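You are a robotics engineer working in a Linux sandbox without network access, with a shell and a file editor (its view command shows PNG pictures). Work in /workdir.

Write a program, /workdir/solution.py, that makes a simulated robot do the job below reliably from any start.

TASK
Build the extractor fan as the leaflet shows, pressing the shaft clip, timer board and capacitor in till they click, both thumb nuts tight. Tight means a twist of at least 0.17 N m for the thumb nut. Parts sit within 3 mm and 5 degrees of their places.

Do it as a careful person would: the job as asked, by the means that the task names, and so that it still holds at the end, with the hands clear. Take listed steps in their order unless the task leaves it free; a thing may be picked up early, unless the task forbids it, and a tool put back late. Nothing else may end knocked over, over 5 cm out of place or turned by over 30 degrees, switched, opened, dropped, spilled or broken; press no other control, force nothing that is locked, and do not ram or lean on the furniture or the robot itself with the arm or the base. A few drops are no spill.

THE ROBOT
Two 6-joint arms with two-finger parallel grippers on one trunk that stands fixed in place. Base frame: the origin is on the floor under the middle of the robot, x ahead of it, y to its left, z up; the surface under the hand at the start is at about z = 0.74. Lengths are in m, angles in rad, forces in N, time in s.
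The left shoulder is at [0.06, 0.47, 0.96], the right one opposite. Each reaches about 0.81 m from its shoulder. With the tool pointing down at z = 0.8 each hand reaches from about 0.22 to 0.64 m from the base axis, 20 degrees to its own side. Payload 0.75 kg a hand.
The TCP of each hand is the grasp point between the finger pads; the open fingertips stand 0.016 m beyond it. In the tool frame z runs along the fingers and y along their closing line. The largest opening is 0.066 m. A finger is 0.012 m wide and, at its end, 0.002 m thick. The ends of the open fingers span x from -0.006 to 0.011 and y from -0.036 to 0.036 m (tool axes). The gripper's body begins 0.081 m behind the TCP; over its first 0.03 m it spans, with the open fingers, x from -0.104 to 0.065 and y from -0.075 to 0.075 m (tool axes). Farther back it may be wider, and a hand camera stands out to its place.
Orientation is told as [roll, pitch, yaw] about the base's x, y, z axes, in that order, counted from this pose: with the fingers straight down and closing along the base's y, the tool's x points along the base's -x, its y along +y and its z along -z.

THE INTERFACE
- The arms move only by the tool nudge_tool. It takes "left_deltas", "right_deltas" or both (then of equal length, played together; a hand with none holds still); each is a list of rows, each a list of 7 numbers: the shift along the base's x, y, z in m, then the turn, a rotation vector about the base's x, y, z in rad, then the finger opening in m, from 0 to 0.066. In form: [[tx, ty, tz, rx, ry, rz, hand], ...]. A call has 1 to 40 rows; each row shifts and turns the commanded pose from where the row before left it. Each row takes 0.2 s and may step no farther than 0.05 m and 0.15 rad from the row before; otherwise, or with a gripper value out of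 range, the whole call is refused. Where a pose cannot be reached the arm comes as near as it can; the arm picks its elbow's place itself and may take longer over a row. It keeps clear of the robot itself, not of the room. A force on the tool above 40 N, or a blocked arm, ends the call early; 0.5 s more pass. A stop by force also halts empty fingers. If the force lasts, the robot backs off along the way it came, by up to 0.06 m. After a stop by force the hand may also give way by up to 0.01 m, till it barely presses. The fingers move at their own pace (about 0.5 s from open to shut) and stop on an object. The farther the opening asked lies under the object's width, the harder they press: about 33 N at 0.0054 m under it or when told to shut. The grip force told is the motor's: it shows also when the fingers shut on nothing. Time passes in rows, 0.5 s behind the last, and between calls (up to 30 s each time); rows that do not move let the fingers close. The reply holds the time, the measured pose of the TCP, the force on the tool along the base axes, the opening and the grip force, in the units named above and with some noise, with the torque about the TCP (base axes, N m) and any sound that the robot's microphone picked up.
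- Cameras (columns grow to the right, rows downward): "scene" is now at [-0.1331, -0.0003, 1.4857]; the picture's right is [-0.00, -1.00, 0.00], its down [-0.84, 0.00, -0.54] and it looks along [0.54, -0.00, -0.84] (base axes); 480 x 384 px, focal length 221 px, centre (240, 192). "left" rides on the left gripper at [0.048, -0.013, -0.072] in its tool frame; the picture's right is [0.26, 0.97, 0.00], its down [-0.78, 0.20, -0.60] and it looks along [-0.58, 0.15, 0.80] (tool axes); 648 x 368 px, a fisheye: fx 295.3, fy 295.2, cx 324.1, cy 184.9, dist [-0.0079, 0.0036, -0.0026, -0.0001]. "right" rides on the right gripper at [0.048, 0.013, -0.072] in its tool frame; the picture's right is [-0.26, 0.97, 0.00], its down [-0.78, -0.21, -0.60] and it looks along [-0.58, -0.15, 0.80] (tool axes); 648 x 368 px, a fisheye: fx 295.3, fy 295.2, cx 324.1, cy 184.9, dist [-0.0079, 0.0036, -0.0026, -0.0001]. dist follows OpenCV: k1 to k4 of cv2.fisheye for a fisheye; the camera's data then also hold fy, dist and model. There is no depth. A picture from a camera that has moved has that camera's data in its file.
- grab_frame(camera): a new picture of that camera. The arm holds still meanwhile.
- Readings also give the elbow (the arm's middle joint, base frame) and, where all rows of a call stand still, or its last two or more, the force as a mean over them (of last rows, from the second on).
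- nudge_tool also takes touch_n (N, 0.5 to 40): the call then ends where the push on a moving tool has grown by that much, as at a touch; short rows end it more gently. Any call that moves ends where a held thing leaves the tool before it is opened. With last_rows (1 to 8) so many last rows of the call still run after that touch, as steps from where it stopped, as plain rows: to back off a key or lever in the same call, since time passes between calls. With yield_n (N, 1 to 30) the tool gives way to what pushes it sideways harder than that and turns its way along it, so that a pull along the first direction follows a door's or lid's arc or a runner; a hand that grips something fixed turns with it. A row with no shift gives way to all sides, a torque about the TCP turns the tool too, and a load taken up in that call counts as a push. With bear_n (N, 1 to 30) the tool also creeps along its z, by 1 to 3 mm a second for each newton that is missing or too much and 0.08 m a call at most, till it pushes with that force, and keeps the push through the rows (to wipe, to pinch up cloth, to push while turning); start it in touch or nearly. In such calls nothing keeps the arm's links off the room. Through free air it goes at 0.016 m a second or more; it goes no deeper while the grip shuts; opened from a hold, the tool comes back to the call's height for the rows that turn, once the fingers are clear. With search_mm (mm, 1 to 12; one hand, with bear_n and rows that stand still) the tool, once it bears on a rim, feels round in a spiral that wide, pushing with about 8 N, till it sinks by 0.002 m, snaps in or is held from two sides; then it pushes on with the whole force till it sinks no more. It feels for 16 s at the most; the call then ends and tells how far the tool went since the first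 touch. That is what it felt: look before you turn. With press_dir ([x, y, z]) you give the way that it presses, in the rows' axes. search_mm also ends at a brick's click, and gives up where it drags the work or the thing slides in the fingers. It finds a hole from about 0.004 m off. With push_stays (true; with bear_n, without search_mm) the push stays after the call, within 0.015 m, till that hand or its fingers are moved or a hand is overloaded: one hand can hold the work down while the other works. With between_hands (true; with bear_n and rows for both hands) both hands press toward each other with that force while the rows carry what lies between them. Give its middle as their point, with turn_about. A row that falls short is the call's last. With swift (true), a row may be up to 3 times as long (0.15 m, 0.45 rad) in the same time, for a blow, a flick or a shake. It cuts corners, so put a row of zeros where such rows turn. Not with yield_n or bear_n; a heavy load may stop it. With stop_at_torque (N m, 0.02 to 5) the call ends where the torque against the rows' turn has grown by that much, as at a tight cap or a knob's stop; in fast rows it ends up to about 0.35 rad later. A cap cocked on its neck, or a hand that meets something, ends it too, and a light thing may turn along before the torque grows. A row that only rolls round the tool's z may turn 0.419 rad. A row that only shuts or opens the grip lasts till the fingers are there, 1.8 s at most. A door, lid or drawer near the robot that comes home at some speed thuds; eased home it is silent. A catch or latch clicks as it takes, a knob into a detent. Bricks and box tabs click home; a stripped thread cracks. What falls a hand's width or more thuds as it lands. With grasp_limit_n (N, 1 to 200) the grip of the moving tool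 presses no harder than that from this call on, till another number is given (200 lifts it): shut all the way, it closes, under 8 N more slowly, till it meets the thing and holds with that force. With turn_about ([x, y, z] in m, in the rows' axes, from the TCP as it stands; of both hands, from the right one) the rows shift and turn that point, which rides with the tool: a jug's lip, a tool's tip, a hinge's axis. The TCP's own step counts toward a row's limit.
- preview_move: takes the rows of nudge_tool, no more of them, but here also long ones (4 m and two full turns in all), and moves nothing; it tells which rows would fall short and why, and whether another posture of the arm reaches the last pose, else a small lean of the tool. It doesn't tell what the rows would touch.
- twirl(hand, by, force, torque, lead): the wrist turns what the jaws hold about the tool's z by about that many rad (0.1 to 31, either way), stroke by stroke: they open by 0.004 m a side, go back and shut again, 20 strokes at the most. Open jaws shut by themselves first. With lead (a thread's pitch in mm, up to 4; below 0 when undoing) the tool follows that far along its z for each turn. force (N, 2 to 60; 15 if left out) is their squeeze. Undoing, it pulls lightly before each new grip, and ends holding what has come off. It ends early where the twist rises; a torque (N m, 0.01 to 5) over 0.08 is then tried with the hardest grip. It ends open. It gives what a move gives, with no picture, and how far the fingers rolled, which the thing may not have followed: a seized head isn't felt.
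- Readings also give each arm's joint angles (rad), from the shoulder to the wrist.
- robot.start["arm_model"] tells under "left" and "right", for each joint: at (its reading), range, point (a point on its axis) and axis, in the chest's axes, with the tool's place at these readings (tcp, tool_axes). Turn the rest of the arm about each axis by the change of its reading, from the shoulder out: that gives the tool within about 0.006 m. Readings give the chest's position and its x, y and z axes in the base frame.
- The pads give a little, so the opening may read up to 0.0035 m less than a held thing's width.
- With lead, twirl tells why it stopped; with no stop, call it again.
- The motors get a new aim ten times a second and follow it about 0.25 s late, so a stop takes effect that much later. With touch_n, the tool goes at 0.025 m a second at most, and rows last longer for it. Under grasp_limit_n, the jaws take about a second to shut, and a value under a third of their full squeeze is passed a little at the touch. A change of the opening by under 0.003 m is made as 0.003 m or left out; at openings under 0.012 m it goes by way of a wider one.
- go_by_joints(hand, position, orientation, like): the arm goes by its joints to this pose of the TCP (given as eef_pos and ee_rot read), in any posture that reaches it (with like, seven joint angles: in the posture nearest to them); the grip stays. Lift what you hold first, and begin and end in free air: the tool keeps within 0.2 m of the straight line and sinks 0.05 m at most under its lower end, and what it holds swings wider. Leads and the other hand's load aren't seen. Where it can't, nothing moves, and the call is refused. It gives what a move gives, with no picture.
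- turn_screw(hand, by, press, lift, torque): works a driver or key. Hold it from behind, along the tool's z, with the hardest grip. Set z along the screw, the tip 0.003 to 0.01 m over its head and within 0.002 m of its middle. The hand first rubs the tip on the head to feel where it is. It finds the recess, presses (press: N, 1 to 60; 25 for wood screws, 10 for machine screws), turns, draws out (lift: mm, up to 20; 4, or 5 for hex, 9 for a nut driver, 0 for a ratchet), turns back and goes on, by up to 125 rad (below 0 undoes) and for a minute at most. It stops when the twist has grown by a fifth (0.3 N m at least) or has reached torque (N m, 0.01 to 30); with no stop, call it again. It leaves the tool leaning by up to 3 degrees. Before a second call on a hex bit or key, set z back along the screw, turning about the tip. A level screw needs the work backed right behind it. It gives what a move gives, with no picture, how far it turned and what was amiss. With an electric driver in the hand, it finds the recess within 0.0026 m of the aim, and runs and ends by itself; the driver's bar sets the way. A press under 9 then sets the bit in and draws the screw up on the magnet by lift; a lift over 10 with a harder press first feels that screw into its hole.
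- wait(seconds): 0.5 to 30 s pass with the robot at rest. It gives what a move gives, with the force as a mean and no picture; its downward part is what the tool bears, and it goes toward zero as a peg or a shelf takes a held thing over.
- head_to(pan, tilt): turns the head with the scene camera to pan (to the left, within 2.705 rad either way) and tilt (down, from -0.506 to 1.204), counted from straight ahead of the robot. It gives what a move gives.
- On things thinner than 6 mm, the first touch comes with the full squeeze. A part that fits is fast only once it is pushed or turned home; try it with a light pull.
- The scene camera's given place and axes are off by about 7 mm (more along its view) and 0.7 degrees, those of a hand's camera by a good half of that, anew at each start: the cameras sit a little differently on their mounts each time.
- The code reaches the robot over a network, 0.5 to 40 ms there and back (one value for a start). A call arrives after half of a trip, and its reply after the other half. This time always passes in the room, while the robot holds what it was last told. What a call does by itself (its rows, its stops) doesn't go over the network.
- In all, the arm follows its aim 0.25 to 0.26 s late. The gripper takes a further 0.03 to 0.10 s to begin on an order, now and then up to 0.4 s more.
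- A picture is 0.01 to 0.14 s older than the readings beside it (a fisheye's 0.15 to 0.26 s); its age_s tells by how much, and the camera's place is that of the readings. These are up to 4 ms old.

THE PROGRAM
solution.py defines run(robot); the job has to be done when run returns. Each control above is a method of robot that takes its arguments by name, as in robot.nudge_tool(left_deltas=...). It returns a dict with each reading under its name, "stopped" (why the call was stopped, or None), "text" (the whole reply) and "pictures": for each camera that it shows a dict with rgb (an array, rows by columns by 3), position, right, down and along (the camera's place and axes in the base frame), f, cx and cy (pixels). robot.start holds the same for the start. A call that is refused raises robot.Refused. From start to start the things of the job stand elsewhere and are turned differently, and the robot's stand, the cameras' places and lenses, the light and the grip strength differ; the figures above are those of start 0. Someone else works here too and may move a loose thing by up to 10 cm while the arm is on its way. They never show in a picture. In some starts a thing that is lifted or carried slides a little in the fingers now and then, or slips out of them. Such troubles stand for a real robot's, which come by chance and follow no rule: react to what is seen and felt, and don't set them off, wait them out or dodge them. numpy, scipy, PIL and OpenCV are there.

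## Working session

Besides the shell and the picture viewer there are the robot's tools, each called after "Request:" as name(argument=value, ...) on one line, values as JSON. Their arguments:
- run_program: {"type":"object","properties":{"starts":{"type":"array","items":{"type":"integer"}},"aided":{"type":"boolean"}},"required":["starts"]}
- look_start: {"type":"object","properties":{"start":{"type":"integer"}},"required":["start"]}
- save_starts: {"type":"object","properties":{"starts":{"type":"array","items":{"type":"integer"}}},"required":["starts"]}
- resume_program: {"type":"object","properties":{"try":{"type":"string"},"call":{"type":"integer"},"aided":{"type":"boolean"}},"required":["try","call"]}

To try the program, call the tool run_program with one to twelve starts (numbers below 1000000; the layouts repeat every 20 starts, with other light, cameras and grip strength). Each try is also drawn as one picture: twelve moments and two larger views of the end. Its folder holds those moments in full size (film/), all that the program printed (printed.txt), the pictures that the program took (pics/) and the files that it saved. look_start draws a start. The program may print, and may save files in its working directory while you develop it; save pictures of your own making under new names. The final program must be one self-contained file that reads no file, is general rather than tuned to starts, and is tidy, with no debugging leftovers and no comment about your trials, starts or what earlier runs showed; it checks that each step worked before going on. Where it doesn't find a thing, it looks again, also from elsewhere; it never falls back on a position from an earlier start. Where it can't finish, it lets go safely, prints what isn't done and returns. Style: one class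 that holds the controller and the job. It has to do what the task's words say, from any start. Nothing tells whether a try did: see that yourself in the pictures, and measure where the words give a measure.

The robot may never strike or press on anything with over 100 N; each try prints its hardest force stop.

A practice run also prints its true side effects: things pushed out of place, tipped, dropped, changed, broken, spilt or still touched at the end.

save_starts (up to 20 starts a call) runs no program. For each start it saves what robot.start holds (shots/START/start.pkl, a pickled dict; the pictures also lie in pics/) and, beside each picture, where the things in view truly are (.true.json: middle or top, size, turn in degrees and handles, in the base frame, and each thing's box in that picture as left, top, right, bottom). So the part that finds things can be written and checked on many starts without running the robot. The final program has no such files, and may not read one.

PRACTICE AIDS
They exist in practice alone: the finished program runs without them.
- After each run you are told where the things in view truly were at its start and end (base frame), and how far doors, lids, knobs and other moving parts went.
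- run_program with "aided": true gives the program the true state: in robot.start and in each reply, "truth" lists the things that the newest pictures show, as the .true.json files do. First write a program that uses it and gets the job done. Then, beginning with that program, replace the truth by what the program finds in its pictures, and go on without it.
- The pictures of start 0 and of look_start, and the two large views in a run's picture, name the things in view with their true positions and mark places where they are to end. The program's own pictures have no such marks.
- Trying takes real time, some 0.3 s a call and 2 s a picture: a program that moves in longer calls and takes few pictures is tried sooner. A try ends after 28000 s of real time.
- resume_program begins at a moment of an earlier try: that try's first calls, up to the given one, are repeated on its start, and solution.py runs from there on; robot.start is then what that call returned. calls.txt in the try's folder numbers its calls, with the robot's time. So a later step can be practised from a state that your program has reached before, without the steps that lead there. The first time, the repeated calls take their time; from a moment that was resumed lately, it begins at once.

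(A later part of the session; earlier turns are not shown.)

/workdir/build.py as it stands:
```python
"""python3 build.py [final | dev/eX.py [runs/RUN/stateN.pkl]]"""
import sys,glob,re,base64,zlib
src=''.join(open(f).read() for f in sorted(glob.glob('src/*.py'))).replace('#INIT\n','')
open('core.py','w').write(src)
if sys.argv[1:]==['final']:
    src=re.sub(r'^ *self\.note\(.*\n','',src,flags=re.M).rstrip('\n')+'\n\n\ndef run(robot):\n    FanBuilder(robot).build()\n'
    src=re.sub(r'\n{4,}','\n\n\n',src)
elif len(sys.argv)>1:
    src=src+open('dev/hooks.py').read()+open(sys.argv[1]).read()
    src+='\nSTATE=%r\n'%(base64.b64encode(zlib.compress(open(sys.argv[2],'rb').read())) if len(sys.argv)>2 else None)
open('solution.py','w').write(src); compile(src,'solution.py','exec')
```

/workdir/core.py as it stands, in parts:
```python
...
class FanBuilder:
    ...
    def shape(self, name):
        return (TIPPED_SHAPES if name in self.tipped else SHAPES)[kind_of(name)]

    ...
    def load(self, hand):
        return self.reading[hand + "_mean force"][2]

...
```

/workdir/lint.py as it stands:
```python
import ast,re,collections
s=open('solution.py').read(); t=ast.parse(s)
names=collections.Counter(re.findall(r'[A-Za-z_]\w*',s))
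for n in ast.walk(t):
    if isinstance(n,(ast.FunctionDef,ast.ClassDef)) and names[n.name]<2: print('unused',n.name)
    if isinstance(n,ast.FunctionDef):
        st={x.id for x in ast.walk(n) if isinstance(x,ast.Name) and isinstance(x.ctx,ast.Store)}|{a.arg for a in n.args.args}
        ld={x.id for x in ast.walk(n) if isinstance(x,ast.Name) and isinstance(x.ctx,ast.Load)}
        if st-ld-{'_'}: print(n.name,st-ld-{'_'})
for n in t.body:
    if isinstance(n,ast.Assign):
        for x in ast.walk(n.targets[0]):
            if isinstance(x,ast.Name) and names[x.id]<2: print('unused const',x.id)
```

```bash
cd /workdir; for d in runs/065_*; do echo $d; sed -n '/===== take/,$p' $d/out.txt | grep -E "take|shed|TRUE|!!|LOST|Error|Failed|Lost|SLID" | sed -E 's/shed holder.*found/lying/; s/array//' | cut -c1-90 | head -30; done
```

```text
runs/065_start1000
[62 154s] ===== take flap None 0
[77 173s] lying 36 match -0.11
[77 173s]    TRUE holder [(([535., -54., 756.]), -96.0, 0)]
[86 187s] lying 37 match 0.91
[86 187s]    TRUE holder [(([537., -54., 756.]), -96.0, 0)]
[90 196s] ===== take board None 0
[105 216s] lying 32 match -0.12
[105 216s]    TRUE holder [(([538., -53., 756.]), -96.0, 0)]
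[117 233s] lying 30 match 0.93
[117 233s]    TRUE holder [(([539., -53., 756.]), -96.0, 0)]
[120 235s] SLID board
[120 235s]    TRUE end [(([539., -53., 756.]), -96.0, 0)]
[158 286s] ===== take board -4 2
[173 303s] lying 8 match 0.20
[173 303s]    TRUE holder [(([528., -52., 773.]), -95.0, 28)]
[186 323s] lying 29 match 0.93
[186 323s]    TRUE holder [(([530., -59., 756.]), -95.0, 0)]
[189 325s] SLID board
[189 325s]    TRUE end [(([530., -59., 756.]), -95.0, 0)]
[223 369s] ===== take board -5 0
[237 384s] lying 28 match 0.95
[237 384s]    TRUE holder [(([520., -63., 756.]), -95.0, 0)]
[240 386s] SLID board
[240 386s]    TRUE end [(([520., -63., 756.]), -95.0, 0)]
[279 438s] ===== take board -3.5 0
[292 453s] lying 41 match 0.95
[292 453s]    TRUE holder [(([513., -65., 756.]), -94.0, 0)]
[295 455s] SLID board
[295 455s]    TRUE end [(([513., -65., 756.]), -94.0, 0)]
runs/065_start1003
[60 134s] ===== take flap None 0
[75 184s] lying 53 match -0.08
[75 184s]    TRUE holder [(([ 462., -140.,  756.]), -109.0, 0)]
[94 213s] lying 51 match 0.90
[94 213s]    TRUE holder [(([ 463., -141.,  756.]), -109.0, 0)]
[98 221s] ===== take board None 0
[114 241s] lying 52 match -0.07
[114 241s]    TRUE holder [(([ 460., -140.,  756.]), -109.0, 0)]
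[128 262s] lying 51 match 0.94
[128 262s]    TRUE holder [(([ 460., -141.,  756.]), -109.0, 0)]
[129 262s]    TRUE end [(([ 460., -141.,  756.]), -109.0, 0)]
[145 283s] ===== take board -4 2
[159 298s] lying 48 match 0.79
[159 298s]    TRUE holder [(([ 452., -142.,  756.]), -108.0, 0)]
[160 298s]    TRUE end [(([ 452., -142.,  756.]), -108.0, 0)]
[177 319s] ===== take board -5 0
[191 334s] lying 43 match 0.65
[191 334s]    TRUE holder [(([ 446., -141.,  786.]), -107.0, 2)]
[200 348s] lying 49 match 0.94
[200 348s]    TRUE holder [(([ 444., -142.,  756.]), -107.0, 0)]
[201 348s]    TRUE end [(([ 444., -142.,  756.]), -107.0, 0)]
[221 374s] ===== take board -3.5 0
[237 392s] lying 59 match 0.89
[237 392s]    TRUE holder [(([ 440., -139.,  756.]), -106.0, 0)]
[238 392s]    TRUE end [(([ 440., -139.,  756.]), -106.0, 0)]
runs/065_start1005
[66 189s] ===== take flap None 0
[81 208s] lying 56 match -0.09
[81 208s]    TRUE holder [(([ 423., -105.,  756.]), -110.0, 0)]
[92 225s] lying 58 match 0.91
[92 225s]    TRUE holder [(([ 423., -106.,  756.]), -110.0, 0)]
[96 234s] ===== take board None 0
[111 253s] lying 59 match -0.04
[111 253s]    TRUE holder [(([ 423., -106.,  756.]), -110.0, 0)]
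[124 272s] lying 57 match 0.98
[124 272s]    TRUE holder [(([ 423., -106.,  756.]), -110.0, 0)]
[125 272s]    TRUE end [(([ 423., -106.,  756.]), -110.0, 0)]
[144 297s] ===== take board -4 2
[158 312s] lying 28 match 0.39
[158 312s]    TRUE holder [(([ 415., -105.,  781.]), -110.0, 2)]
[169 328s] lying 57 match 0.98
[169 328s]    TRUE holder [(([ 415., -103.,  756.]), -110.0, 0)]
[170 328s]    TRUE end [(([ 415., -103.,  756.]), -110.0, 0)]
[182 344s] ===== take board -5 0
[196 360s] lying 27 match 0.35
[196 360s]    TRUE holder [(([ 408., -103.,  771.]), -109.0, 23)]
[202 368s] lying 55 match 0.97
[202 368s]    TRUE holder [(([ 410., -106.,  756.]), -110.0, 0)]
[203 368s]    TRUE end [(([ 410., -106.,  756.]), -110.0, 0)]
[221 391s] ===== take board -3.5 0
[237 408s] lying 59 match 0.97
[237 408s]    TRUE holder [(([ 407., -106.,  756.]), -110.0, 0)]
[238 408s]    TRUE end [(([ 407., -106.,  756.]), -110.0, 0)]
runs/065_start2009
[64 163s] ===== take flap None 0
[77 181s] lying 51 match -0.17
[77 181s]    TRUE holder [(([ 515., -114.,  756.]), -96.0, 0)]
[81 186s] lying 49 match 0.81
[81 186s]    TRUE holder [(([ 515., -114.,  756.]), -96.0, 0)]
[85 194s] ===== take board None 0
[100 214s] lying 55 match -0.05
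[100 214s]    TRUE holder [(([ 515., -114.,  756.]), -97.0, 0)]
[109 227s] lying 53 match 0.91
[109 227s]    TRUE holder [(([ 515., -114.,  756.]), -97.0, 0)]
[110 227s]    TRUE end [(([ 515., -114.,  756.]), -97.0, 0)]
[128 250s] ===== take board -4 2
[142 266s] lying 25 match 0.43
[142 266s]    TRUE holder [(([ 508., -111.,  771.]), -97.0, 25)]
[153 282s] lying 57 match 0.95
[153 282s]    TRUE holder [(([ 510., -106.,  756.]), -97.0, 0)]
[154 282s]    TRUE end [(([ 510., -106.,  756.]), -97.0, 0)]
[171 303s] ===== take board -5 0
[187 321s] lying 26 match 0.44
[187 321s]    TRUE holder [(([ 503., -103.,  772.]), -97.0, 25)]
[194 331s] lying 58 match 0.94
[194 331s]    TRUE holder [(([504., -99., 756.]), -96.0, 0)]
[195 331s]    TRUE end [(([504., -99., 756.]), -96.0, 0)]
[214 355s] ===== take board -3.5 0
[226 368s] lying 53 match 0.91
[226 368s]    TRUE holder [(([499., -98., 756.]), -96.0, 0)]
[227 368s]    TRUE end [(([499., -98., 756.]), -96.0, 0)]
```

```bash
cd /workdir; python3 build.py final; python3 lint.py; awk 'length>120' solution.py | wc -l; diff final_A.py solution.py; md5sum solution.py; cp solution.py final_B.py; rm -rf src_066; cp -r src src_066
```

```text
unused __init__
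0
629c629,630
< STANDING = ("flap", "board")
---
> # The parts that stand in the holder, and by how much they lean in its slots (rad).
> STANDING = {"flap": 0.0, "board": 0.035}
751a753,758
> def slotted(name, place):
>     """How a part stands loosely in the holder if its top is where this place has it."""
>     top = apply(place, (0, 0, 55))
>     return flat(*top[:2], yaw_of(place), top[2]) @ pose(turn=(0, STANDING[name], 0)) @ pose((0, 0, -55))
> 
> 
1230a1238,1240
>     def in_holder(self, name, place):
>         return name in STANDING and norm((place - self.where["holder"])[:2, 3]) < 40
> 
1288c1298
<         if name in STANDING and norm((last - self.where["holder"])[:2, 3]) < 40:
---
>         if self.in_holder(name, last):
1598a1609,1611
>         in_holder = self.in_holder(name, self.where[name])
>         if in_holder:
>             self.where[name] = slotted(name, self.where[name])
1610c1623
<         tool = self.where[name] @ inv(hold)
---
>         tool = (slotted(name, self.where[name]) if in_holder else self.where[name]) @ inv(hold)
1623a1637,1638
>         if in_holder:
>             self.shed_holder(hand, name, tool @ hold)
1624a1640,1652
> 
>     def shed_holder(self, hand, name, place):
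>         """Unless the holder is seen to have stayed behind: sets it down, leans toward its middle and lifts anew."""
>         along = yaw_of(place) + (0 if name == "flap" else np.pi / 2)
>         holder = min((flat(*place[:2, 3], along + turn) @ pose((0, 23.5, 0)) for turn in (0, np.pi)),
>                      key=lambda each: norm((each - self.where["holder"])[:2, 3]))
>         for lean in (0.05, 0.09):
>             found = self.match(self.look(hand), "holder", holder, (5, 5, 1.5, 2, 2, 3), 3000)
>             if found["match"] > 0.7:
>                 return
>             tool = shifted(self.source[hand], pose(place[:3, 3]), np.r_[0, 0, 0, -lean * holder[:3, 0]])
>             self.lower(hand, tool)
>             self.move(hand, within_reach(hand, raised(tool, 30)), 4)
9089bb7af0aa9d781866a9d106dd8c1e  solution.py
```

Request:
run_program(starts=[2012,2013,2014,2015,2016,2017,2018,2019,2020,2021,2022,2029], aided=false)

```text
start 2012: the program ran to its end; ended at 2059 s after 1203 calls; force stops 0; side effects: none; picture: runs/066_start2012/film.png
truly, at the start (base frame, m): fan housing middle [0.374, 0.075, 0.782], turned 102.0 degrees; draught flap middle [0.365, -0.104, 0.781], turned -87.0 degrees; rubber motor mount middle [0.471, 0.27, 0.748], turned -172.0 degrees; fan motor middle [0.522, 0.168, 0.763], turned -161.0 degrees; blue impeller middle [0.355, 0.378, 0.75], turned 155.0 degrees; grey inlet ring middle [0.578, 0.362, 0.747], turned -7.0 degrees; round lint filter middle [0.338, -0.283, 0.747], turned -129.0 degrees; grille cover middle [0.51, -0.273, 0.76], turned -75.0 degrees; timer board middle [0.406, -0.102, 0.779], turned -177.0 degrees; capacitor middle [0.571, -0.113, 0.752], turned 86.0 degrees; thumb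 nut middle [0.408, 0.234, 0.747], turned -38.0 degrees; thumb nut middle [0.609, 0.159, 0.747], turned 51.0 degrees; small slotted holder middle [0.388, -0.103, 0.756], turned -87.0 degrees
truly, at the end (base frame, m): fan housing middle [0.303, 0.056, 0.782], turned -167.0 degrees; grey inlet ring middle [0.324, 0.071, 0.797], turned -54.0 degrees; round lint filter middle [0.324, 0.072, 0.8], turned 167.0 degrees; grille cover middle [0.3, 0.067, 0.806], turned 13.0 degrees; timer board middle [0.229, 0.085, 0.775], turned -166.0 degrees; thumb nut middle [0.36, 0.143, 0.819], turned -161.0 degrees; thumb nut middle [0.241, -0.009, 0.819], turned -70.0 degrees
The fan is built.

start 2013: the program ran to its end; ended at 2169 s after 1272 calls; force stops 0; side effects: none; picture: runs/066_start2013/film.png
truly, at the start (base frame, m): fan housing middle [0.593, 0.096, 0.782], turned -7.0 degrees; draught flap middle [0.344, -0.101, 0.781], turned -82.0 degrees; rubber motor mount middle [0.618, 0.54, 0.748], turned -59.0 degrees; fan motor middle [0.271, 0.271, 0.763], turned 174.0 degrees; blue impeller middle [0.348, 0.18, 0.75], turned -89.0 degrees; grey inlet ring middle [0.606, 0.36, 0.747], turned 68.0 degrees; round lint filter middle [0.399, -0.255, 0.747], turned -125.0 degrees; grille cover middle [0.615, -0.215, 0.76], turned 94.0 degrees; red shaft clip middle [0.475, -0.048, 0.746], turned -25.0 degrees; timer board middle [0.385, -0.095, 0.779], turned -172.0 degrees; capacitor middle [0.335, 0.082, 0.752], turned -154.0 degrees; thumb nut middle [0.555, 0.251, 0.747], turned -101.0 degrees; thumb nut middle [0.491, 0.35, 0.747], turned -21.0 degrees; small slotted holder middle [0.367, -0.098, 0.756], turned -82.0 degrees
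truly, at the end (base frame, m): fan housing middle [0.313, 0.061, 0.782], turned -165.0 degrees; grey inlet ring middle [0.331, 0.078, 0.797], turned 24.0 degrees; round lint filter middle [0.331, 0.078, 0.8], turned -153.0 degrees; grille cover middle [0.309, 0.072, 0.806], turned -165.0 degrees; timer board middle [0.237, 0.088, 0.775], turned -165.0 degrees; thumb nut middle [0.253, -0.005, 0.819], turned 64.0 degrees; thumb nut middle [0.366, 0.15, 0.819], turned -158.0 degrees
The fan is built.

start 2014: the program ran to its end; ended at 1931 s after 1149 calls; force stops 1, the hardest at 40 N; side effects: none; picture: runs/066_start2014/film.png
truly, at the start (base frame, m): fan housing middle [0.418, 0.341, 0.782], turned 2.0 degrees; draught flap middle [0.55, 0.105, 0.781], turned -64.0 degrees; rubber motor mount middle [0.429, 0.166, 0.748], turned -155.0 degrees; fan motor middle [0.571, 0.331, 0.763], turned -138.0 degrees; blue impeller middle [0.319, 0.558, 0.75], turned 142.0 degrees; grey inlet ring middle [0.616, 0.455, 0.747], turned 144.0 degrees; round lint filter middle [0.39, -0.18, 0.747], turned -83.0 degrees; grille cover middle [0.565, -0.057, 0.76], turned -11.0 degrees; timer board middle [0.587, 0.124, 0.779], turned -154.0 degrees; capacitor middle [0.439, 0.083, 0.752], turned -126.0 degrees; thumb nut middle [0.481, 0.542, 0.747], turned -146.0 degrees; small slotted holder middle [0.57, 0.115, 0.756], turned -64.0 degrees
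truly, at the end (base frame, m): fan housing middle [0.301, 0.069, 0.782], turned 86.0 degrees; grey inlet ring middle [0.311, 0.046, 0.797], turned 76.0 degrees; round lint filter middle [0.311, 0.046, 0.8], turned -42.0 degrees; grille cover middle [0.312, 0.068, 0.806], turned 86.0 degrees; capacitor middle [0.29, 0.13, 0.771], turned -64.0 degrees; thumb nut middle [0.367, -0.01, 0.819], turned 42.0 degrees; thumb nut middle [0.257, 0.147, 0.819], turned 139.0 degrees; yellow brush barrel middle [0.378, -0.842, 0.769], turned -90.0 degrees; brush battery middle [0.488, -0.859, 0.77], turned -90.0 degrees; blue brush barrel middle [0.378, -0.897, 0.769], turned -90.0 degrees
The fan is built.

start 2015: the program ran to its end; ended at 2359 s after 625 calls; force stops 0; side effects: none; picture: runs/066_start2015/film.png
truly, at the start (base frame, m): fan housing middle [0.512, 0.198, 0.782], turned -90.0 degrees; draught flap middle [0.391, -0.032, 0.781], turned -73.0 degrees; rubber motor mount middle [0.698, 0.439, 0.748], turned -79.0 degrees; fan motor middle [0.39, 0.196, 0.763], turned 177.0 degrees; blue impeller middle [0.388, 0.39, 0.75], turned 55.0 degrees; grey inlet ring middle [0.592, 0.374, 0.747], turned -84.0 degrees; round lint filter middle [0.525, -0.29, 0.747], turned -61.0 degrees; grille cover middle [0.598, -0.14, 0.76], turned -3.0 degrees; timer board middle [0.431, -0.02, 0.779], turned -163.0 degrees; capacitor middle [0.587, 0.006, 0.752], turned 180.0 degrees; thumb nut middle [0.354, 0.476, 0.747], turned 136.0 degrees; thumb nut middle [0.658, 0.238, 0.747], turned -111.0 degrees; small slotted holder middle [0.413, -0.025, 0.756], turned -73.0 degrees
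truly, at the end (base frame, m): fan housing middle [0.325, 0.106, 0.782], turned 31.0 degrees; draught flap middle [0.257, 0.126, 0.775], turned 31.0 degrees; rubber motor mount middle [0.312, 0.085, 0.753], turned -38.0 degrees; fan motor middle [0.325, 0.158, 0.762], turned -82.0 degrees; blue impeller middle [0.388, 0.39, 0.75], turned 55.0 degrees; grey inlet ring middle [0.592, 0.374, 0.747], turned -84.0 degrees; round lint filter middle [0.525, -0.29, 0.747], turned -61.0 degrees; grille cover middle [0.598, -0.14, 0.76], turned -3.0 degrees; timer board middle [0.429, -0.02, 0.779], turned -163.0 degrees; capacitor middle [0.587, 0.006, 0.752], turned 180.0 degrees; thumb nut middle [0.354, 0.476, 0.747], turned 136.0 degrees; thumb nut middle [0.658, 0.238, 0.747], turned -111.0 degrees
truly, parts that move: oak table power points switch turns from -7 (shut) to 7 (open) degrees: -7 at the start, -7 to -7 on the way, -7 at the end; second oak table power points switch turns from -7 (shut) to 7 (open) degrees: 7 at the start, 7 to 7 on the way, 7 at the end
Stopped: no hand gets at the motor or at its place. Not done: fitting the motor, fitting the impeller, fitting the clip, fitting the board, fitting the capacitor, fitting the ring, fitting the filter, fitting the cover, fitting the nut 1, fitting the nut 2, getting both nuts tight.

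start 2016: the program ran to its end; ended at 2085 s after 1228 calls; force stops 0; side effects: none; picture: runs/066_start2016/film.png
truly, at the start (base frame, m): fan housing middle [0.354, 0.134, 0.782], turned 88.0 degrees; draught flap middle [0.433, -0.056, 0.781], turned -101.0 degrees; rubber motor mount middle [0.323, -0.045, 0.748], turned 155.0 degrees; fan motor middle [0.358, 0.362, 0.763], turned -85.0 degrees; blue impeller middle [0.345, 0.48, 0.75], turned 0.0 degrees; grey inlet ring middle [0.503, 0.365, 0.747], turned -22.0 degrees; round lint filter middle [0.468, -0.245, 0.747], turned 0.0 degrees; grille cover middle [0.609, -0.123, 0.76], turned 88.0 degrees; red shaft clip middle [0.579, 0.485, 0.746], turned 155.0 degrees; timer board middle [0.474, -0.064, 0.779], turned 169.0 degrees; capacitor middle [0.503, 0.101, 0.752], turned 170.0 degrees; thumb nut middle [0.514, 0.248, 0.747], turned 5.0 degrees; small slotted holder middle [0.456, -0.061, 0.756], turned -101.0 degrees
truly, at the end (base frame, m): fan housing middle [0.324, 0.062, 0.782], turned -112.0 degrees; draught flap middle [0.391, 0.087, 0.775], turned -112.0 degrees; grey inlet ring middle [0.322, 0.087, 0.797], turned -75.0 degrees; round lint filter middle [0.322, 0.087, 0.8], turned -10.0 degrees; grille cover middle [0.313, 0.066, 0.806], turned 68.0 degrees; timer board middle [0.257, 0.019, 0.775], turned -112.0 degrees; thumb nut middle [0.287, 0.159, 0.819], turned -129.0 degrees; thumb nut middle [0.341, -0.025, 0.819], turned -98.0 degrees
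The fan is built.

start 2017: the program ran to its end; ended at 2346 s after 1402 calls; force stops 0; side effects: none; picture: runs/066_start2017/film.png
truly, at the start (base frame, m): fan housing middle [0.392, 0.028, 0.782], turned -178.0 degrees; draught flap middle [0.436, -0.19, 0.781], turned -90.0 degrees; rubber motor mount middle [0.639, 0.146, 0.748], turned -142.0 degrees; fan motor middle [0.531, 0.002, 0.763], turned 146.0 degrees; blue impeller middle [0.412, 0.196, 0.75], turned 67.0 degrees; grey inlet ring middle [0.739, 0.34, 0.747], turned -62.0 degrees; round lint filter middle [0.364, -0.426, 0.747], turned 33.0 degrees; grille cover middle [0.627, -0.229, 0.76], turned 112.0 degrees; red shaft clip middle [0.342, 0.362, 0.746], turned 6.0 degrees; timer board middle [0.478, -0.19, 0.779], turned -180.0 degrees; capacitor middle [0.371, -0.289, 0.752], turned 141.0 degrees; thumb nut middle [0.575, 0.233, 0.747], turned 150.0 degrees; thumb nut middle [0.412, 0.393, 0.747], turned 3.0 degrees; small slotted holder middle [0.459, -0.19, 0.756], turned -90.0 degrees
truly, at the end (base frame, m): fan housing middle [0.37, 0.033, 0.782], turned 178.0 degrees; draught flap middle [0.416, -0.021, 0.775], turned 178.0 degrees; grey inlet ring middle [0.392, 0.044, 0.797], turned 146.0 degrees; round lint filter middle [0.393, 0.044, 0.8], turned 1.0 degrees; grille cover middle [0.37, 0.045, 0.806], turned 178.0 degrees; timer board middle [0.306, 0.082, 0.775], turned 178.0 degrees; thumb nut middle [0.293, -0.012, 0.819], turned -46.0 degrees; thumb nut middle [0.448, 0.102, 0.819], turned -98.0 degrees; small slotted holder middle [0.457, -0.191, 0.756], turned -90.0 degrees
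The fan is built.

start 2018: the program ran to its end; ended at 2010 s after 1203 calls; force stops 0; side effects: none; picture: runs/066_start2018/film.png
truly, at the start (base frame, m): fan housing middle [0.527, 0.113, 0.782], turned -90.0 degrees; draught flap middle [0.361, -0.102, 0.781], turned -65.0 degrees; rubber motor mount middle [0.279, 0.444, 0.748], turned -168.0 degrees; fan motor middle [0.576, 0.285, 0.763], turned 44.0 degrees; blue impeller middle [0.479, 0.315, 0.75], turned -141.0 degrees; grey inlet ring middle [0.693, 0.443, 0.747], turned -50.0 degrees; round lint filter middle [0.293, -0.283, 0.747], turned -23.0 degrees; grille cover middle [0.605, -0.231, 0.76], turned -177.0 degrees; red shaft clip middle [0.412, 0.004, 0.746], turned 76.0 degrees; timer board middle [0.398, -0.084, 0.779], turned -155.0 degrees; capacitor middle [0.601, -0.04, 0.752], turned -165.0 degrees; thumb nut middle [0.355, 0.104, 0.747], turned 144.0 degrees; small slotted holder middle [0.381, -0.092, 0.756], turned -65.0 degrees
truly, at the end (base frame, m): fan housing middle [0.315, 0.081, 0.782], turned -124.0 degrees; draught flap middle [0.386, 0.092, 0.775], turned -124.0 degrees; grey inlet ring middle [0.318, 0.106, 0.797], turned -112.0 degrees; round lint filter middle [0.318, 0.105, 0.8], turned -101.0 degrees; grille cover middle [0.305, 0.087, 0.806], turned -124.0 degrees; timer board middle [0.241, 0.052, 0.775], turned -124.0 degrees; thumb nut middle [0.314, -0.008, 0.819], turned 72.0 degrees; thumb nut middle [0.297, 0.183, 0.819], turned 106.0 degrees
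The fan is built.

start 2019: the program ran to its end; ended at 2086 s after 1239 calls; force stops 0; side effects: none; picture: runs/066_start2019/film.png
truly, at the start (base frame, m): fan housing middle [0.372, 0.162, 0.782], turned -90.0 degrees; draught flap middle [0.444, -0.008, 0.781], turned -112.0 degrees; rubber motor mount middle [0.512, 0.319, 0.748], turned -121.0 degrees; fan motor middle [0.361, 0.44, 0.763], turned 145.0 degrees; blue impeller middle [0.647, 0.681, 0.75], turned -175.0 degrees; grey inlet ring middle [0.586, 0.484, 0.747], turned -3.0 degrees; round lint filter middle [0.599, -0.28, 0.747], turned 102.0 degrees; grille cover middle [0.696, -0.102, 0.76], turned -84.0 degrees; timer board middle [0.483, -0.024, 0.779], turned 158.0 degrees; capacitor middle [0.342, -0.109, 0.752], turned 19.0 degrees; thumb nut middle [0.428, 0.313, 0.747], turned -152.0 degrees; thumb nut middle [0.592, 0.133, 0.747], turned -107.0 degrees; small slotted holder middle [0.466, -0.017, 0.756], turned -112.0 degrees
truly, at the end (base frame, m): fan housing middle [0.327, 0.049, 0.782], turned -104.0 degrees; grey inlet ring middle [0.322, 0.074, 0.797], turned -60.0 degrees; round lint filter middle [0.323, 0.074, 0.8], turned 132.0 degrees; grille cover middle [0.315, 0.051, 0.806], turned -104.0 degrees; timer board middle [0.267, -0.003, 0.775], turned -104.0 degrees; capacitor middle [0.326, -0.013, 0.771], turned 37.0 degrees; thumb nut middle [0.276, 0.139, 0.819], turned 77.0 degrees; thumb nut middle [0.355, -0.036, 0.819], turned 117.0 degrees
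The fan is built.

start 2020: the program ran to its end; ended at 2034 s after 1218 calls; force stops 0; side effects: none; picture: runs/066_start2020/film.png
truly, at the start (base frame, m): fan housing middle [0.628, 0.126, 0.782], turned 81.0 degrees; draught flap middle [0.514, -0.051, 0.781], turned -96.0 degrees; rubber motor mount middle [0.423, 0.222, 0.748], turned -94.0 degrees; fan motor middle [0.38, 0.08, 0.763], turned 76.0 degrees; blue impeller middle [0.449, 0.457, 0.75], turned -54.0 degrees; grey inlet ring middle [0.616, 0.58, 0.747], turned -163.0 degrees; round lint filter middle [0.344, -0.171, 0.747], turned 98.0 degrees; grille cover middle [0.612, -0.23, 0.76], turned -12.0 degrees; red shaft clip middle [0.434, 0.374, 0.746], turned -164.0 degrees; timer board middle [0.555, -0.055, 0.779], turned 174.0 degrees; capacitor middle [0.43, -0.06, 0.752], turned 105.0 degrees; thumb nut middle [0.507, 0.339, 0.747], turned -108.0 degrees; thumb nut middle [0.453, 0.127, 0.747], turned 91.0 degrees; small slotted holder middle [0.536, -0.053, 0.756], turned -96.0 degrees
truly, at the end (base frame, m): fan housing middle [0.321, 0.049, 0.782], turned -120.0 degrees; draught flap middle [0.391, 0.065, 0.775], turned -120.0 degrees; grey inlet ring middle [0.323, 0.074, 0.797], turned -131.0 degrees; round lint filter middle [0.322, 0.074, 0.8], turned 53.0 degrees; grille cover middle [0.312, 0.055, 0.806], turned 60.0 degrees; timer board middle [0.249, 0.015, 0.775], turned -120.0 degrees; thumb nut middle [0.326, -0.04, 0.819], turned 104.0 degrees; thumb nut middle [0.296, 0.15, 0.819], turned 69.0 degrees
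The fan is built.

start 2021: the program ran to its end; ended at 2111 s after 1256 calls; force stops 0; side effects: none; picture: runs/066_start2021/film.png
truly, at the start (base frame, m): fan housing middle [0.401, 0.12, 0.782], turned -175.0 degrees; draught flap middle [0.393, -0.191, 0.781], turned -95.0 degrees; rubber motor mount middle [0.499, 0.345, 0.748], turned -124.0 degrees; fan motor middle [0.4, 0.259, 0.763], turned -134.0 degrees; blue impeller middle [0.552, 0.454, 0.75], turned 95.0 degrees; grey inlet ring middle [0.642, 0.314, 0.747], turned -145.0 degrees; round lint filter middle [0.374, -0.336, 0.747], turned 148.0 degrees; grille cover middle [0.719, -0.295, 0.76], turned 7.0 degrees; red shaft clip middle [0.588, 0.073, 0.746], turned -47.0 degrees; timer board middle [0.435, -0.194, 0.779], turned 175.0 degrees; capacitor middle [0.443, -0.021, 0.752], turned 121.0 degrees; thumb nut middle [0.618, -0.062, 0.747], turned -153.0 degrees; small slotted holder middle [0.416, -0.193, 0.756], turned -95.0 degrees
truly, at the end (base frame, m): fan housing middle [0.325, 0.052, 0.782], turned -124.0 degrees; draught flap middle [0.396, 0.063, 0.775], turned -124.0 degrees; grey inlet ring middle [0.328, 0.077, 0.797], turned 169.0 degrees; round lint filter middle [0.328, 0.077, 0.8], turned -111.0 degrees; grille cover middle [0.315, 0.059, 0.806], turned 56.0 degrees; timer board middle [0.251, 0.023, 0.775], turned -124.0 degrees; capacitor middle [0.304, -0.006, 0.771], turned 12.0 degrees; thumb nut middle [0.307, 0.154, 0.819], turned -84.0 degrees; thumb nut middle [0.324, -0.037, 0.819], turned -153.0 degrees; small slotted holder middle [0.416, -0.193, 0.756], turned -97.0 degrees
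The fan is built.

start 2022: the program ran to its end; ended at 2445 s after 1491 calls; force stops 0; side effects: none; picture: runs/066_start2022/film.png
truly, at the start (base frame, m): fan housing middle [0.569, 0.069, 0.782], turned 173.0 degrees; draught flap middle [0.328, -0.082, 0.781], turned -80.0 degrees; rubber motor mount middle [0.421, 0.555, 0.748], turned -167.0 degrees; fan motor middle [0.346, 0.06, 0.763], turned -62.0 degrees; blue impeller middle [0.474, 0.274, 0.75], turned -14.0 degrees; grey inlet ring middle [0.623, 0.284, 0.747], turned -105.0 degrees; round lint filter middle [0.467, -0.237, 0.747], turned 7.0 degrees; grille cover middle [0.608, -0.149, 0.76], turned 92.0 degrees; red shaft clip middle [0.341, 0.226, 0.746], turned 76.0 degrees; timer board middle [0.369, -0.075, 0.779], turned -170.0 degrees; capacitor middle [0.469, -0.134, 0.752], turned 127.0 degrees; thumb nut middle [0.455, 0.368, 0.747], turned -41.0 degrees; thumb nut middle [0.361, 0.391, 0.747], turned 2.0 degrees; small slotted holder middle [0.351, -0.078, 0.756], turned -80.0 degrees
truly, at the end (base frame, m): fan housing middle [0.337, 0.099, 0.782], turned 4.0 degrees; grey inlet ring middle [0.316, 0.086, 0.797], turned -148.0 degrees; round lint filter middle [0.316, 0.086, 0.8], turned 26.0 degrees; grille cover middle [0.338, 0.088, 0.806], turned -176.0 degrees; timer board middle [0.406, 0.058, 0.775], turned 4.0 degrees; capacitor middle [0.396, 0.118, 0.771], turned 39.0 degrees; thumb nut middle [0.409, 0.153, 0.819], turned -168.0 degrees; thumb nut middle [0.267, 0.023, 0.819], turned 173.0 degrees
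truly, parts that move: oak table power points switch turns from -7 (shut) to 7 (open) degrees: -7 at the start, -7 to -7 on the way, -7 at the end
The fan is built.

start 2029: the program ran to its end; ended at 1985 s after 1176 calls; force stops 0; side effects: none; picture: runs/066_start2029/film.png
truly, at the start (base frame, m): fan housing middle [0.549, 0.06, 0.782], turned -93.0 degrees; draught flap middle [0.492, -0.111, 0.781], turned -97.0 degrees; rubber motor mount middle [0.377, 0.158, 0.748], turned -21.0 degrees; fan motor middle [0.346, 0.273, 0.763], turned 63.0 degrees; blue impeller middle [0.332, 0.399, 0.75], turned -13.0 degrees; grey inlet ring middle [0.6, 0.423, 0.747], turned 115.0 degrees; round lint filter middle [0.371, -0.049, 0.747], turned 127.0 degrees; grille cover middle [0.702, -0.212, 0.76], turned 156.0 degrees; red shaft clip middle [0.536, 0.279, 0.746], turned -71.0 degrees; timer board middle [0.533, -0.116, 0.779], turned 173.0 degrees; capacitor middle [0.521, -0.338, 0.752], turned -31.0 degrees; thumb nut middle [0.348, 0.068, 0.747], turned 84.0 degrees; thumb nut middle [0.432, 0.357, 0.747], turned 178.0 degrees; small slotted holder middle [0.514, -0.114, 0.756], turned -97.0 degrees
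truly, at the end (base frame, m): fan housing middle [0.325, -0.069, 0.782], turned -100.0 degrees; draught flap middle [0.385, -0.03, 0.775], turned -100.0 degrees; grey inlet ring middle [0.318, -0.044, 0.797], turned 31.0 degrees; round lint filter middle [0.318, -0.044, 0.8], turned 89.0 degrees; grille cover middle [0.314, -0.067, 0.806], turned 80.0 degrees; timer board middle [0.269, -0.126, 0.775], turned -100.0 degrees; thumb nut middle [0.36, -0.151, 0.819], turned -35.0 degrees; thumb nut middle [0.267, 0.017, 0.819], turned 37.0 degrees
The fan is built.
```

```bash
cd /workdir && md5sum solution.py final_B.py && ls runs | tail -15 && wc -l solution.py && cat runs/066_start2015/printed.txt | tail -30
```

```text
9089bb7af0aa9d781866a9d106dd8c1e  solution.py
9089bb7af0aa9d781866a9d106dd8c1e  final_B.py
065_start1003
065_start1005
065_start2009
066_start2012
066_start2013
066_start2014
066_start2015
066_start2016
066_start2017
066_start2018
066_start2019
066_start2020
066_start2021
066_start2022
066_start2029
2048 solution.py
Stopped: no hand gets at the motor or at its place. Not done: fitting the motor, fitting the impeller, fitting the clip, fitting the board, fitting the capacitor, fitting the ring, fitting the filter, fitting the cover, fitting the nut 1, fitting the nut 2, getting both nuts tight.
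```

View /workdir/runs/066_start2015/film.png

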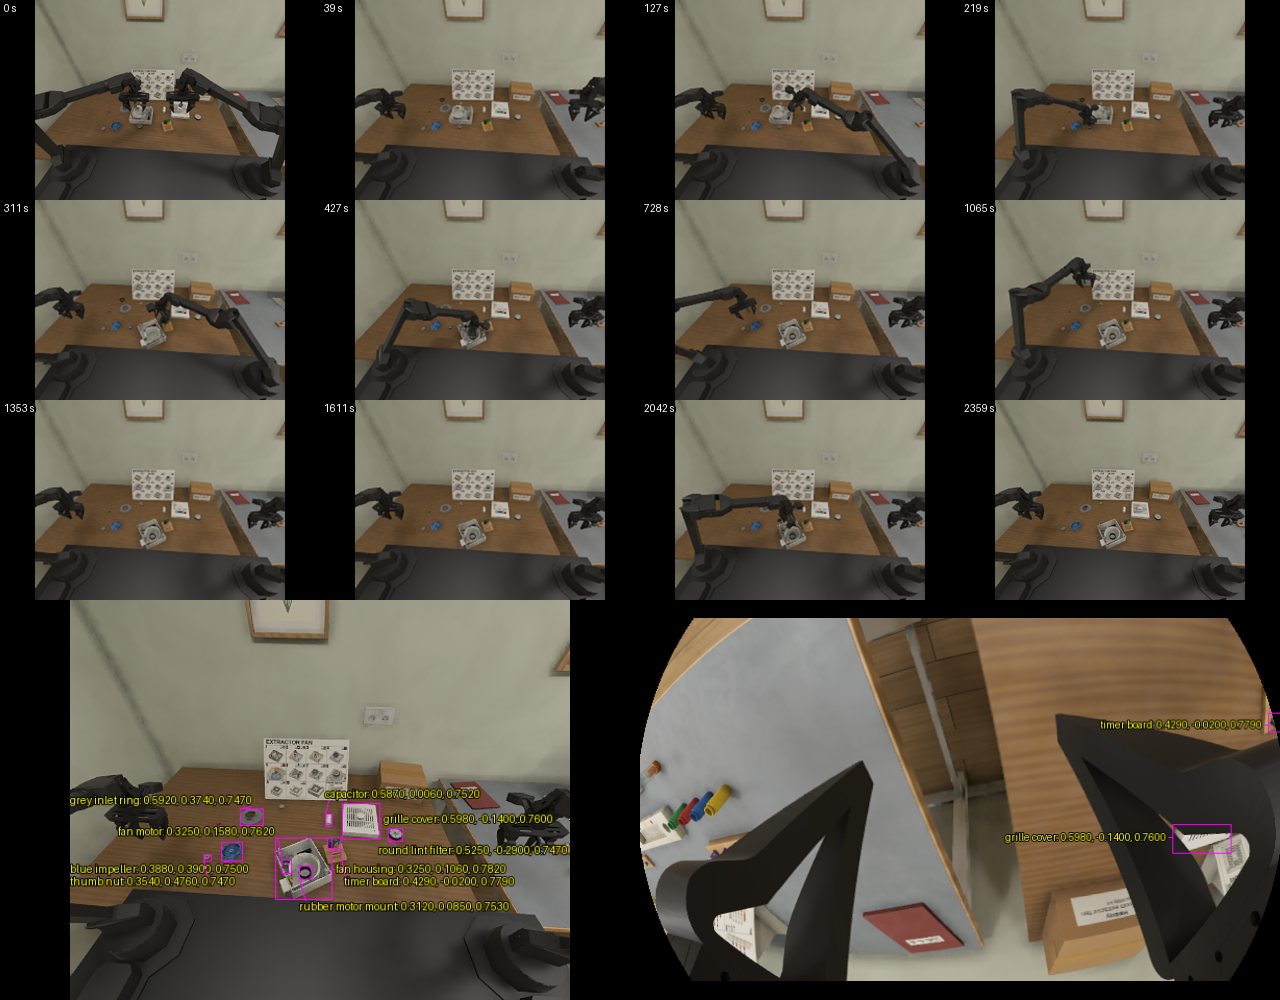

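```bash
cd /workdir && wc -l runs/066_start2015/calls.txt && ls runs/066_start2015/pics | grep png | tr '\n' ' ' | fold -w 200 | tail -20; grep -n -i -E "left the|leav|slip|thud|stopped" runs/066_start2015/calls.txt | cut -c1-260 | head -20; sed -n 1,3p runs/066_start2015/calls.txt | cut -c1-300; cat pv.py
```

```text
625 runs/066_start2015/calls.txt
000_left.png 000_right.png 000_scene.png 004_left.png 006_left.png 008_left.png 011_left.png 013_left.png 016_left.png 020_right.png 022_right.png 024_right.png 027_right.png 029_right.png 032_right.p
ng 036_left.png 039_left.png 041_left.png 044_left.png 046_left.png 049_left.png 051_left.png 054_left.png 058_right.png 061_right.png 063_right.png 066_right.png 068_right.png 071_right.png 073_right
.png 075_right.png 078_right.png 082_left.png 084_left.png 089_left.png 097_left.png 099_left.png 114_left.png 118_left.png 125_left.png 127_left.png 137_left.png 139_left.png 142_left.png 144_left.pn
g 146_left.png 150_right.png 152_right.png 154_right.png 156_right.png 159_right.png 162_left.png 166_left.png 175_left.png 177_left.png 187_left.png 192_left.png 200_left.png 202_left.png 210_left.pn
g 231_left.png 233_left.png 254_left.png 256_left.png 258_left.png 262_left.png 270_left.png 271_left.png 273_left.png 286_left.png 320_left.png 323_left.png 326_left.png 334_left.png 338_left.png 341
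_left.png 344_left.png 346_left.png 348_left.png 351_left.png 357_left.png 361_left.png 363_left.png 366_left.png 368_left.png 370_left.png 372_left.png 375_left.png 377_left.png 380_left.png 382_left
.png 384_left.png 386_left.png 388_left.png 390_left.png 394_right.png 396_right.png 398_right.png 400_right.png 403_right.png 405_right.png 407_right.png 409_right.png 412_right.png 414_right.png 417
_right.png 419_right.png 421_right.png 423_right.png 425_right.png 427_right.png 430_left.png 432_left.png 435_left.png 437_left.png 439_left.png 441_left.png 444_right.png 446_right.png 449_right.png
 451_right.png 453_right.png 456_right.png 458_right.png 460_right.png 462_right.png 464_right.png 466_right.png 468_right.png 472_left.png 474_left.png 476_left.png 478_left.png 480_left.png 482_left
.png 484_left.png 488_right.png 490_right.png 492_right.png 494_right.png 496_right.png 498_right.png 500_right.png 502_right.png 505_right.png 507_right.png 509_right.png 511_right.png 513_right.png 
515_right.png 517_right.png 519_right.png 523_left.png 525_left.png 527_left.png 529_left.png 531_left.png 533_left.png 535_left.png 539_right.png 541_right.png 543_right.png 545_right.png 547_right.p
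ng 549_right.png 552_right.png 554_right.png 556_right.png 558_right.png 560_right.png 562_right.png 565_left.png 567_left.png 569_left.png 571_left.png 573_left.png 575_left.png 578_left.png 581_righ
t.png 583_right.png 585_right.png 587_right.png 589_right.png 592_right.png 594_right.png 596_right.png 598_right.png 600_right.png 602_right.png 604_right.png 607_left.png 609_left.png 611_left.png 6
13_left.png 615_left.png 617_left.png 620_left.png 623_right.png 625_right.png 627_right.png 630_right.png 632_right.png 634_right.png 636_right.png 638_right.png 641_right.png 643_right.png 645_right
.png 647_right.png 649_right.png 651_right.png 653_right.png 656_left.png 658_left.png 660_left.png 662_left.png 664_left.png 666_left.png 669_left.png 672_right.png 674_right.png 676_right.png 679_ri
ght.png 681_right.png 683_right.png 1 4.8 s nudge_tool
2 6.9 s nudge_tool
3 6.9 s grab_frame
import sys,glob,cv2,numpy as np,json
run=sys.argv[1]; want=eval(sys.argv[2]); sc=float(sys.argv[3]); cols=int(sys.argv[4])
calls=[int(l.split()[0]) for l in open(f'runs/{run}/calls.txt') if 'grab' in l]
pics=sorted((p for p in glob.glob(f'runs/{run}/pics/*.png') if '/000_' not in p),key=lambda p:int(p.split('/')[-1].split('_')[0]))
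print(len(calls),len(pics))
ims=[]
for c,p in zip(calls,pics):
    if c in want:
        im=cv2.resize(cv2.imread(p),None,fx=sc,fy=sc,interpolation=cv2.INTER_CUBIC)[::-1,::-1].copy()
        cv2.putText(im,f"{c} {p.split('/')[-1]}",(3,15),0,.55,(0,255,255),2); ims.append(im)
        print(c,p,json.load(open(p[:-3]+'json'))['position'])
h,w=ims[0].shape[:2]; rows=(len(ims)+cols-1)//cols; M=np.zeros((rows*h,cols*w,3),np.uint8)
for k,i in enumerate(ims): M[k//cols*h:k//cols*h+h,k%cols*w:k%cols*w+w]=i
cv2.imwrite('pics/m.png',M)
```

```bash
cd /workdir && wc -l src/*.py && grep -n "    def " solution.py | awk -F'def ' '{printf "%s%s ", $1, $2}' | sed 's/ \+/ /g' | sed 's/(self[^)]*)://g' | fold -w 220
```

```text
   230 src/a_geom.py
   183 src/b_shapes.py
   196 src/c_fit.py
   161 src/cc_parts.py
   280 src/d_robot.py
   258 src/dd_survey.py
   194 src/de_plan.py
   249 src/e_handle.py
   329 src/f_job.py
  2080 total
456: slope(shift): 491: across(trial): 519: scores(changes, blur): 691: grasp(x, y, heading, lean, cost=0.0): 712: grasp(z, slope, depth, skew=0.0): 781: __init__ 806: read_chain 817: read_pose 821: read_mount 826: forwa
rd 838: solve 852: joints 856: tool 860: width 865: call 874: resync 879: send 899: drive 915: learn_lag 929: course 936: move 940: settle(self, hand, target, slack=0.5, tries=6, point=(0, 0, TIP)): 950: travel 969: pres
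s 975: grip 982: look 990: camera 994: locate_view 999: sight_housing 1011: calibrate 1022: misses(x): 1039: weed_sightings 1051: vantage 1064: look_from 1073: survey 1079: study_housing 1091: detect 1123: beside_board 1
133: shape 1136: match 1140: face 1158: orient 1172: inspect 1188: find_housing 1204: find_parts 1230: place_holder 1238: in_holder 1241: shift_holder 1248: search 1260: in_fan 1275: seek 1285: find_again 1303: heights 1
308: maps 1311: grips 1314: free_places 1324: options(hand, name, place, maps, grips, room=14.0, lean_cost=2.0): 1344: rate 1348: rate_seat 1351: rate_touches 1355: route 1377: best_rest 1390: nut_work(name, stands): 140
2: brace_costs 1407: rough_costs 1421: crowded 1429: judge_stand 1453: rank_stands 1480: choose_stand 1495: blockers 1505: seat 1514: put 1521: spot 1528: spot_housing 1539: lose 1547: fit_hold 1554: check_hold 1573: par
k 1578: load 1581: gap 1584: lower 1592: bear 1607: pick 1641: shed_holder 1654: let_go 1658: release 1663: actual_grasp 1666: posed 1674: set_down 1692: put_back 1700: make_way 1710: put_aside 1717: bring 1734: place_ho
using 1753: preview_seat 1759: insert 1764: target(height, shift=np.zeros(3)): 1767: align(sigma, shift): 1793: hover 1806: look_back 1814: level_mount 1833: tamp 1841: is_seated 1858: put_in 1868: install 1888: brace 19
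08: roll 1913: sight_nut 1926: stroke 1941: screw 1966: is_tight 1972: turn_nut 1982: fit_nut 1992: tighten_nuts 2001: pursue 2010: persist 2019: withdraw 2031: build 
```

```bash
cd /workdir && sed -n 290,345p runs/066_start2015/calls.txt | tr '\n' ';'; echo; python3 - <<'E'
import cv2,numpy as np,json
ns=[326,334,338,341,344,346,348,351,357,361,363,366]
ims=[]
for n in ns:
    p=f'runs/066_start2015/pics/{n}_left.png'
    im=cv2.resize(cv2.imread(p),None,fx=.75,fy=.75)[::-1,::-1].copy()
    cv2.putText(im,str(n),(3,15),0,.55,(0,255,255),2); ims.append(im)
    print(n,json.load(open(p[:-3]+'json'))['position'])
h,w=ims[0].shape[:2];M=np.zeros((4*h,3*w,3),np.uint8)
for k,i in enumerate(ims): M[k//3*h:k//3*h+h,k%3*w:k%3*w+w]=i
cv2.imwrite('pics/m.png',M)
E
```

```text
290 534.8 s grab_frame;291 536.7 s nudge_tool;292 537.9 s nudge_tool;293 539.0 s nudge_tool;294 540.1 s nudge_tool;295 541.2 s nudge_tool;296 542.5 s nudge_tool;297 544.6 s nudge_tool;298 544.6 s grab_frame;299 546.4 s nudge_tool;300 548.5 s nudge_tool;301 550.1 s nudge_tool;302 550.1 s grab_frame;303 580.9 s nudge_tool;304 580.9 s grab_frame;305 589.5 s nudge_tool;306 590.6 s nudge_tool;307 590.6 s grab_frame;308 595.6 s nudge_tool;309 595.6 s grab_frame;310 605.0 s nudge_tool;311 605.0 s grab_frame;312 606.8 s nudge_tool;313 607.9 s nudge_tool;314 607.9 s grab_frame;315 609.8 s nudge_tool;316 610.9 s nudge_tool;317 612.2 s nudge_tool;318 614.3 s nudge_tool;319 614.3 s grab_frame;320 617.7 s nudge_tool;321 619.6 s nudge_tool;322 621.1 s nudge_tool;323 621.2 s grab_frame;324 642.7 s nudge_tool;325 642.7 s grab_frame;326 676.4 s nudge_tool;327 676.4 s grab_frame;328 685.0 s nudge_tool;329 685.0 s grab_frame;330 690.0 s nudge_tool;331 690.0 s grab_frame;332 698.9 s nudge_tool;333 698.9 s grab_frame;334 728.5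 s nudge_tool;335 728.5 s grab_frame;336 763.6 s nudge_tool;337 763.6 s grab_frame;338 798.5 s nudge_tool;339 798.5 s grab_frame;340 801.1 s nudge_tool;341 801.1 s grab_frame;342 803.4 s nudge_tool;343 803.4 s grab_frame;344 805.8 s nudge_tool;345 805.8 s grab_frame;
326 [0.3413, 0.2907, 0.8824]
334 [0.342, 0.2904, 0.8852]
338 [0.2995, 0.3166, 1.0263]
341 [0.3203, 0.1522, 0.9549]
344 [0.4068, 0.3281, 0.8716]
346 [0.3121, 0.2911, 0.8749]
348 [0.3304, 0.2739, 0.8977]
351 [0.33, 0.2747, 0.8823]
357 [0.3295, 0.2755, 0.8849]
361 [0.2612, 0.1758, 1.0265]
363 [0.2292, 0.097, 1.0236]
366 [0.3853, 0.3257, 0.9034]
```

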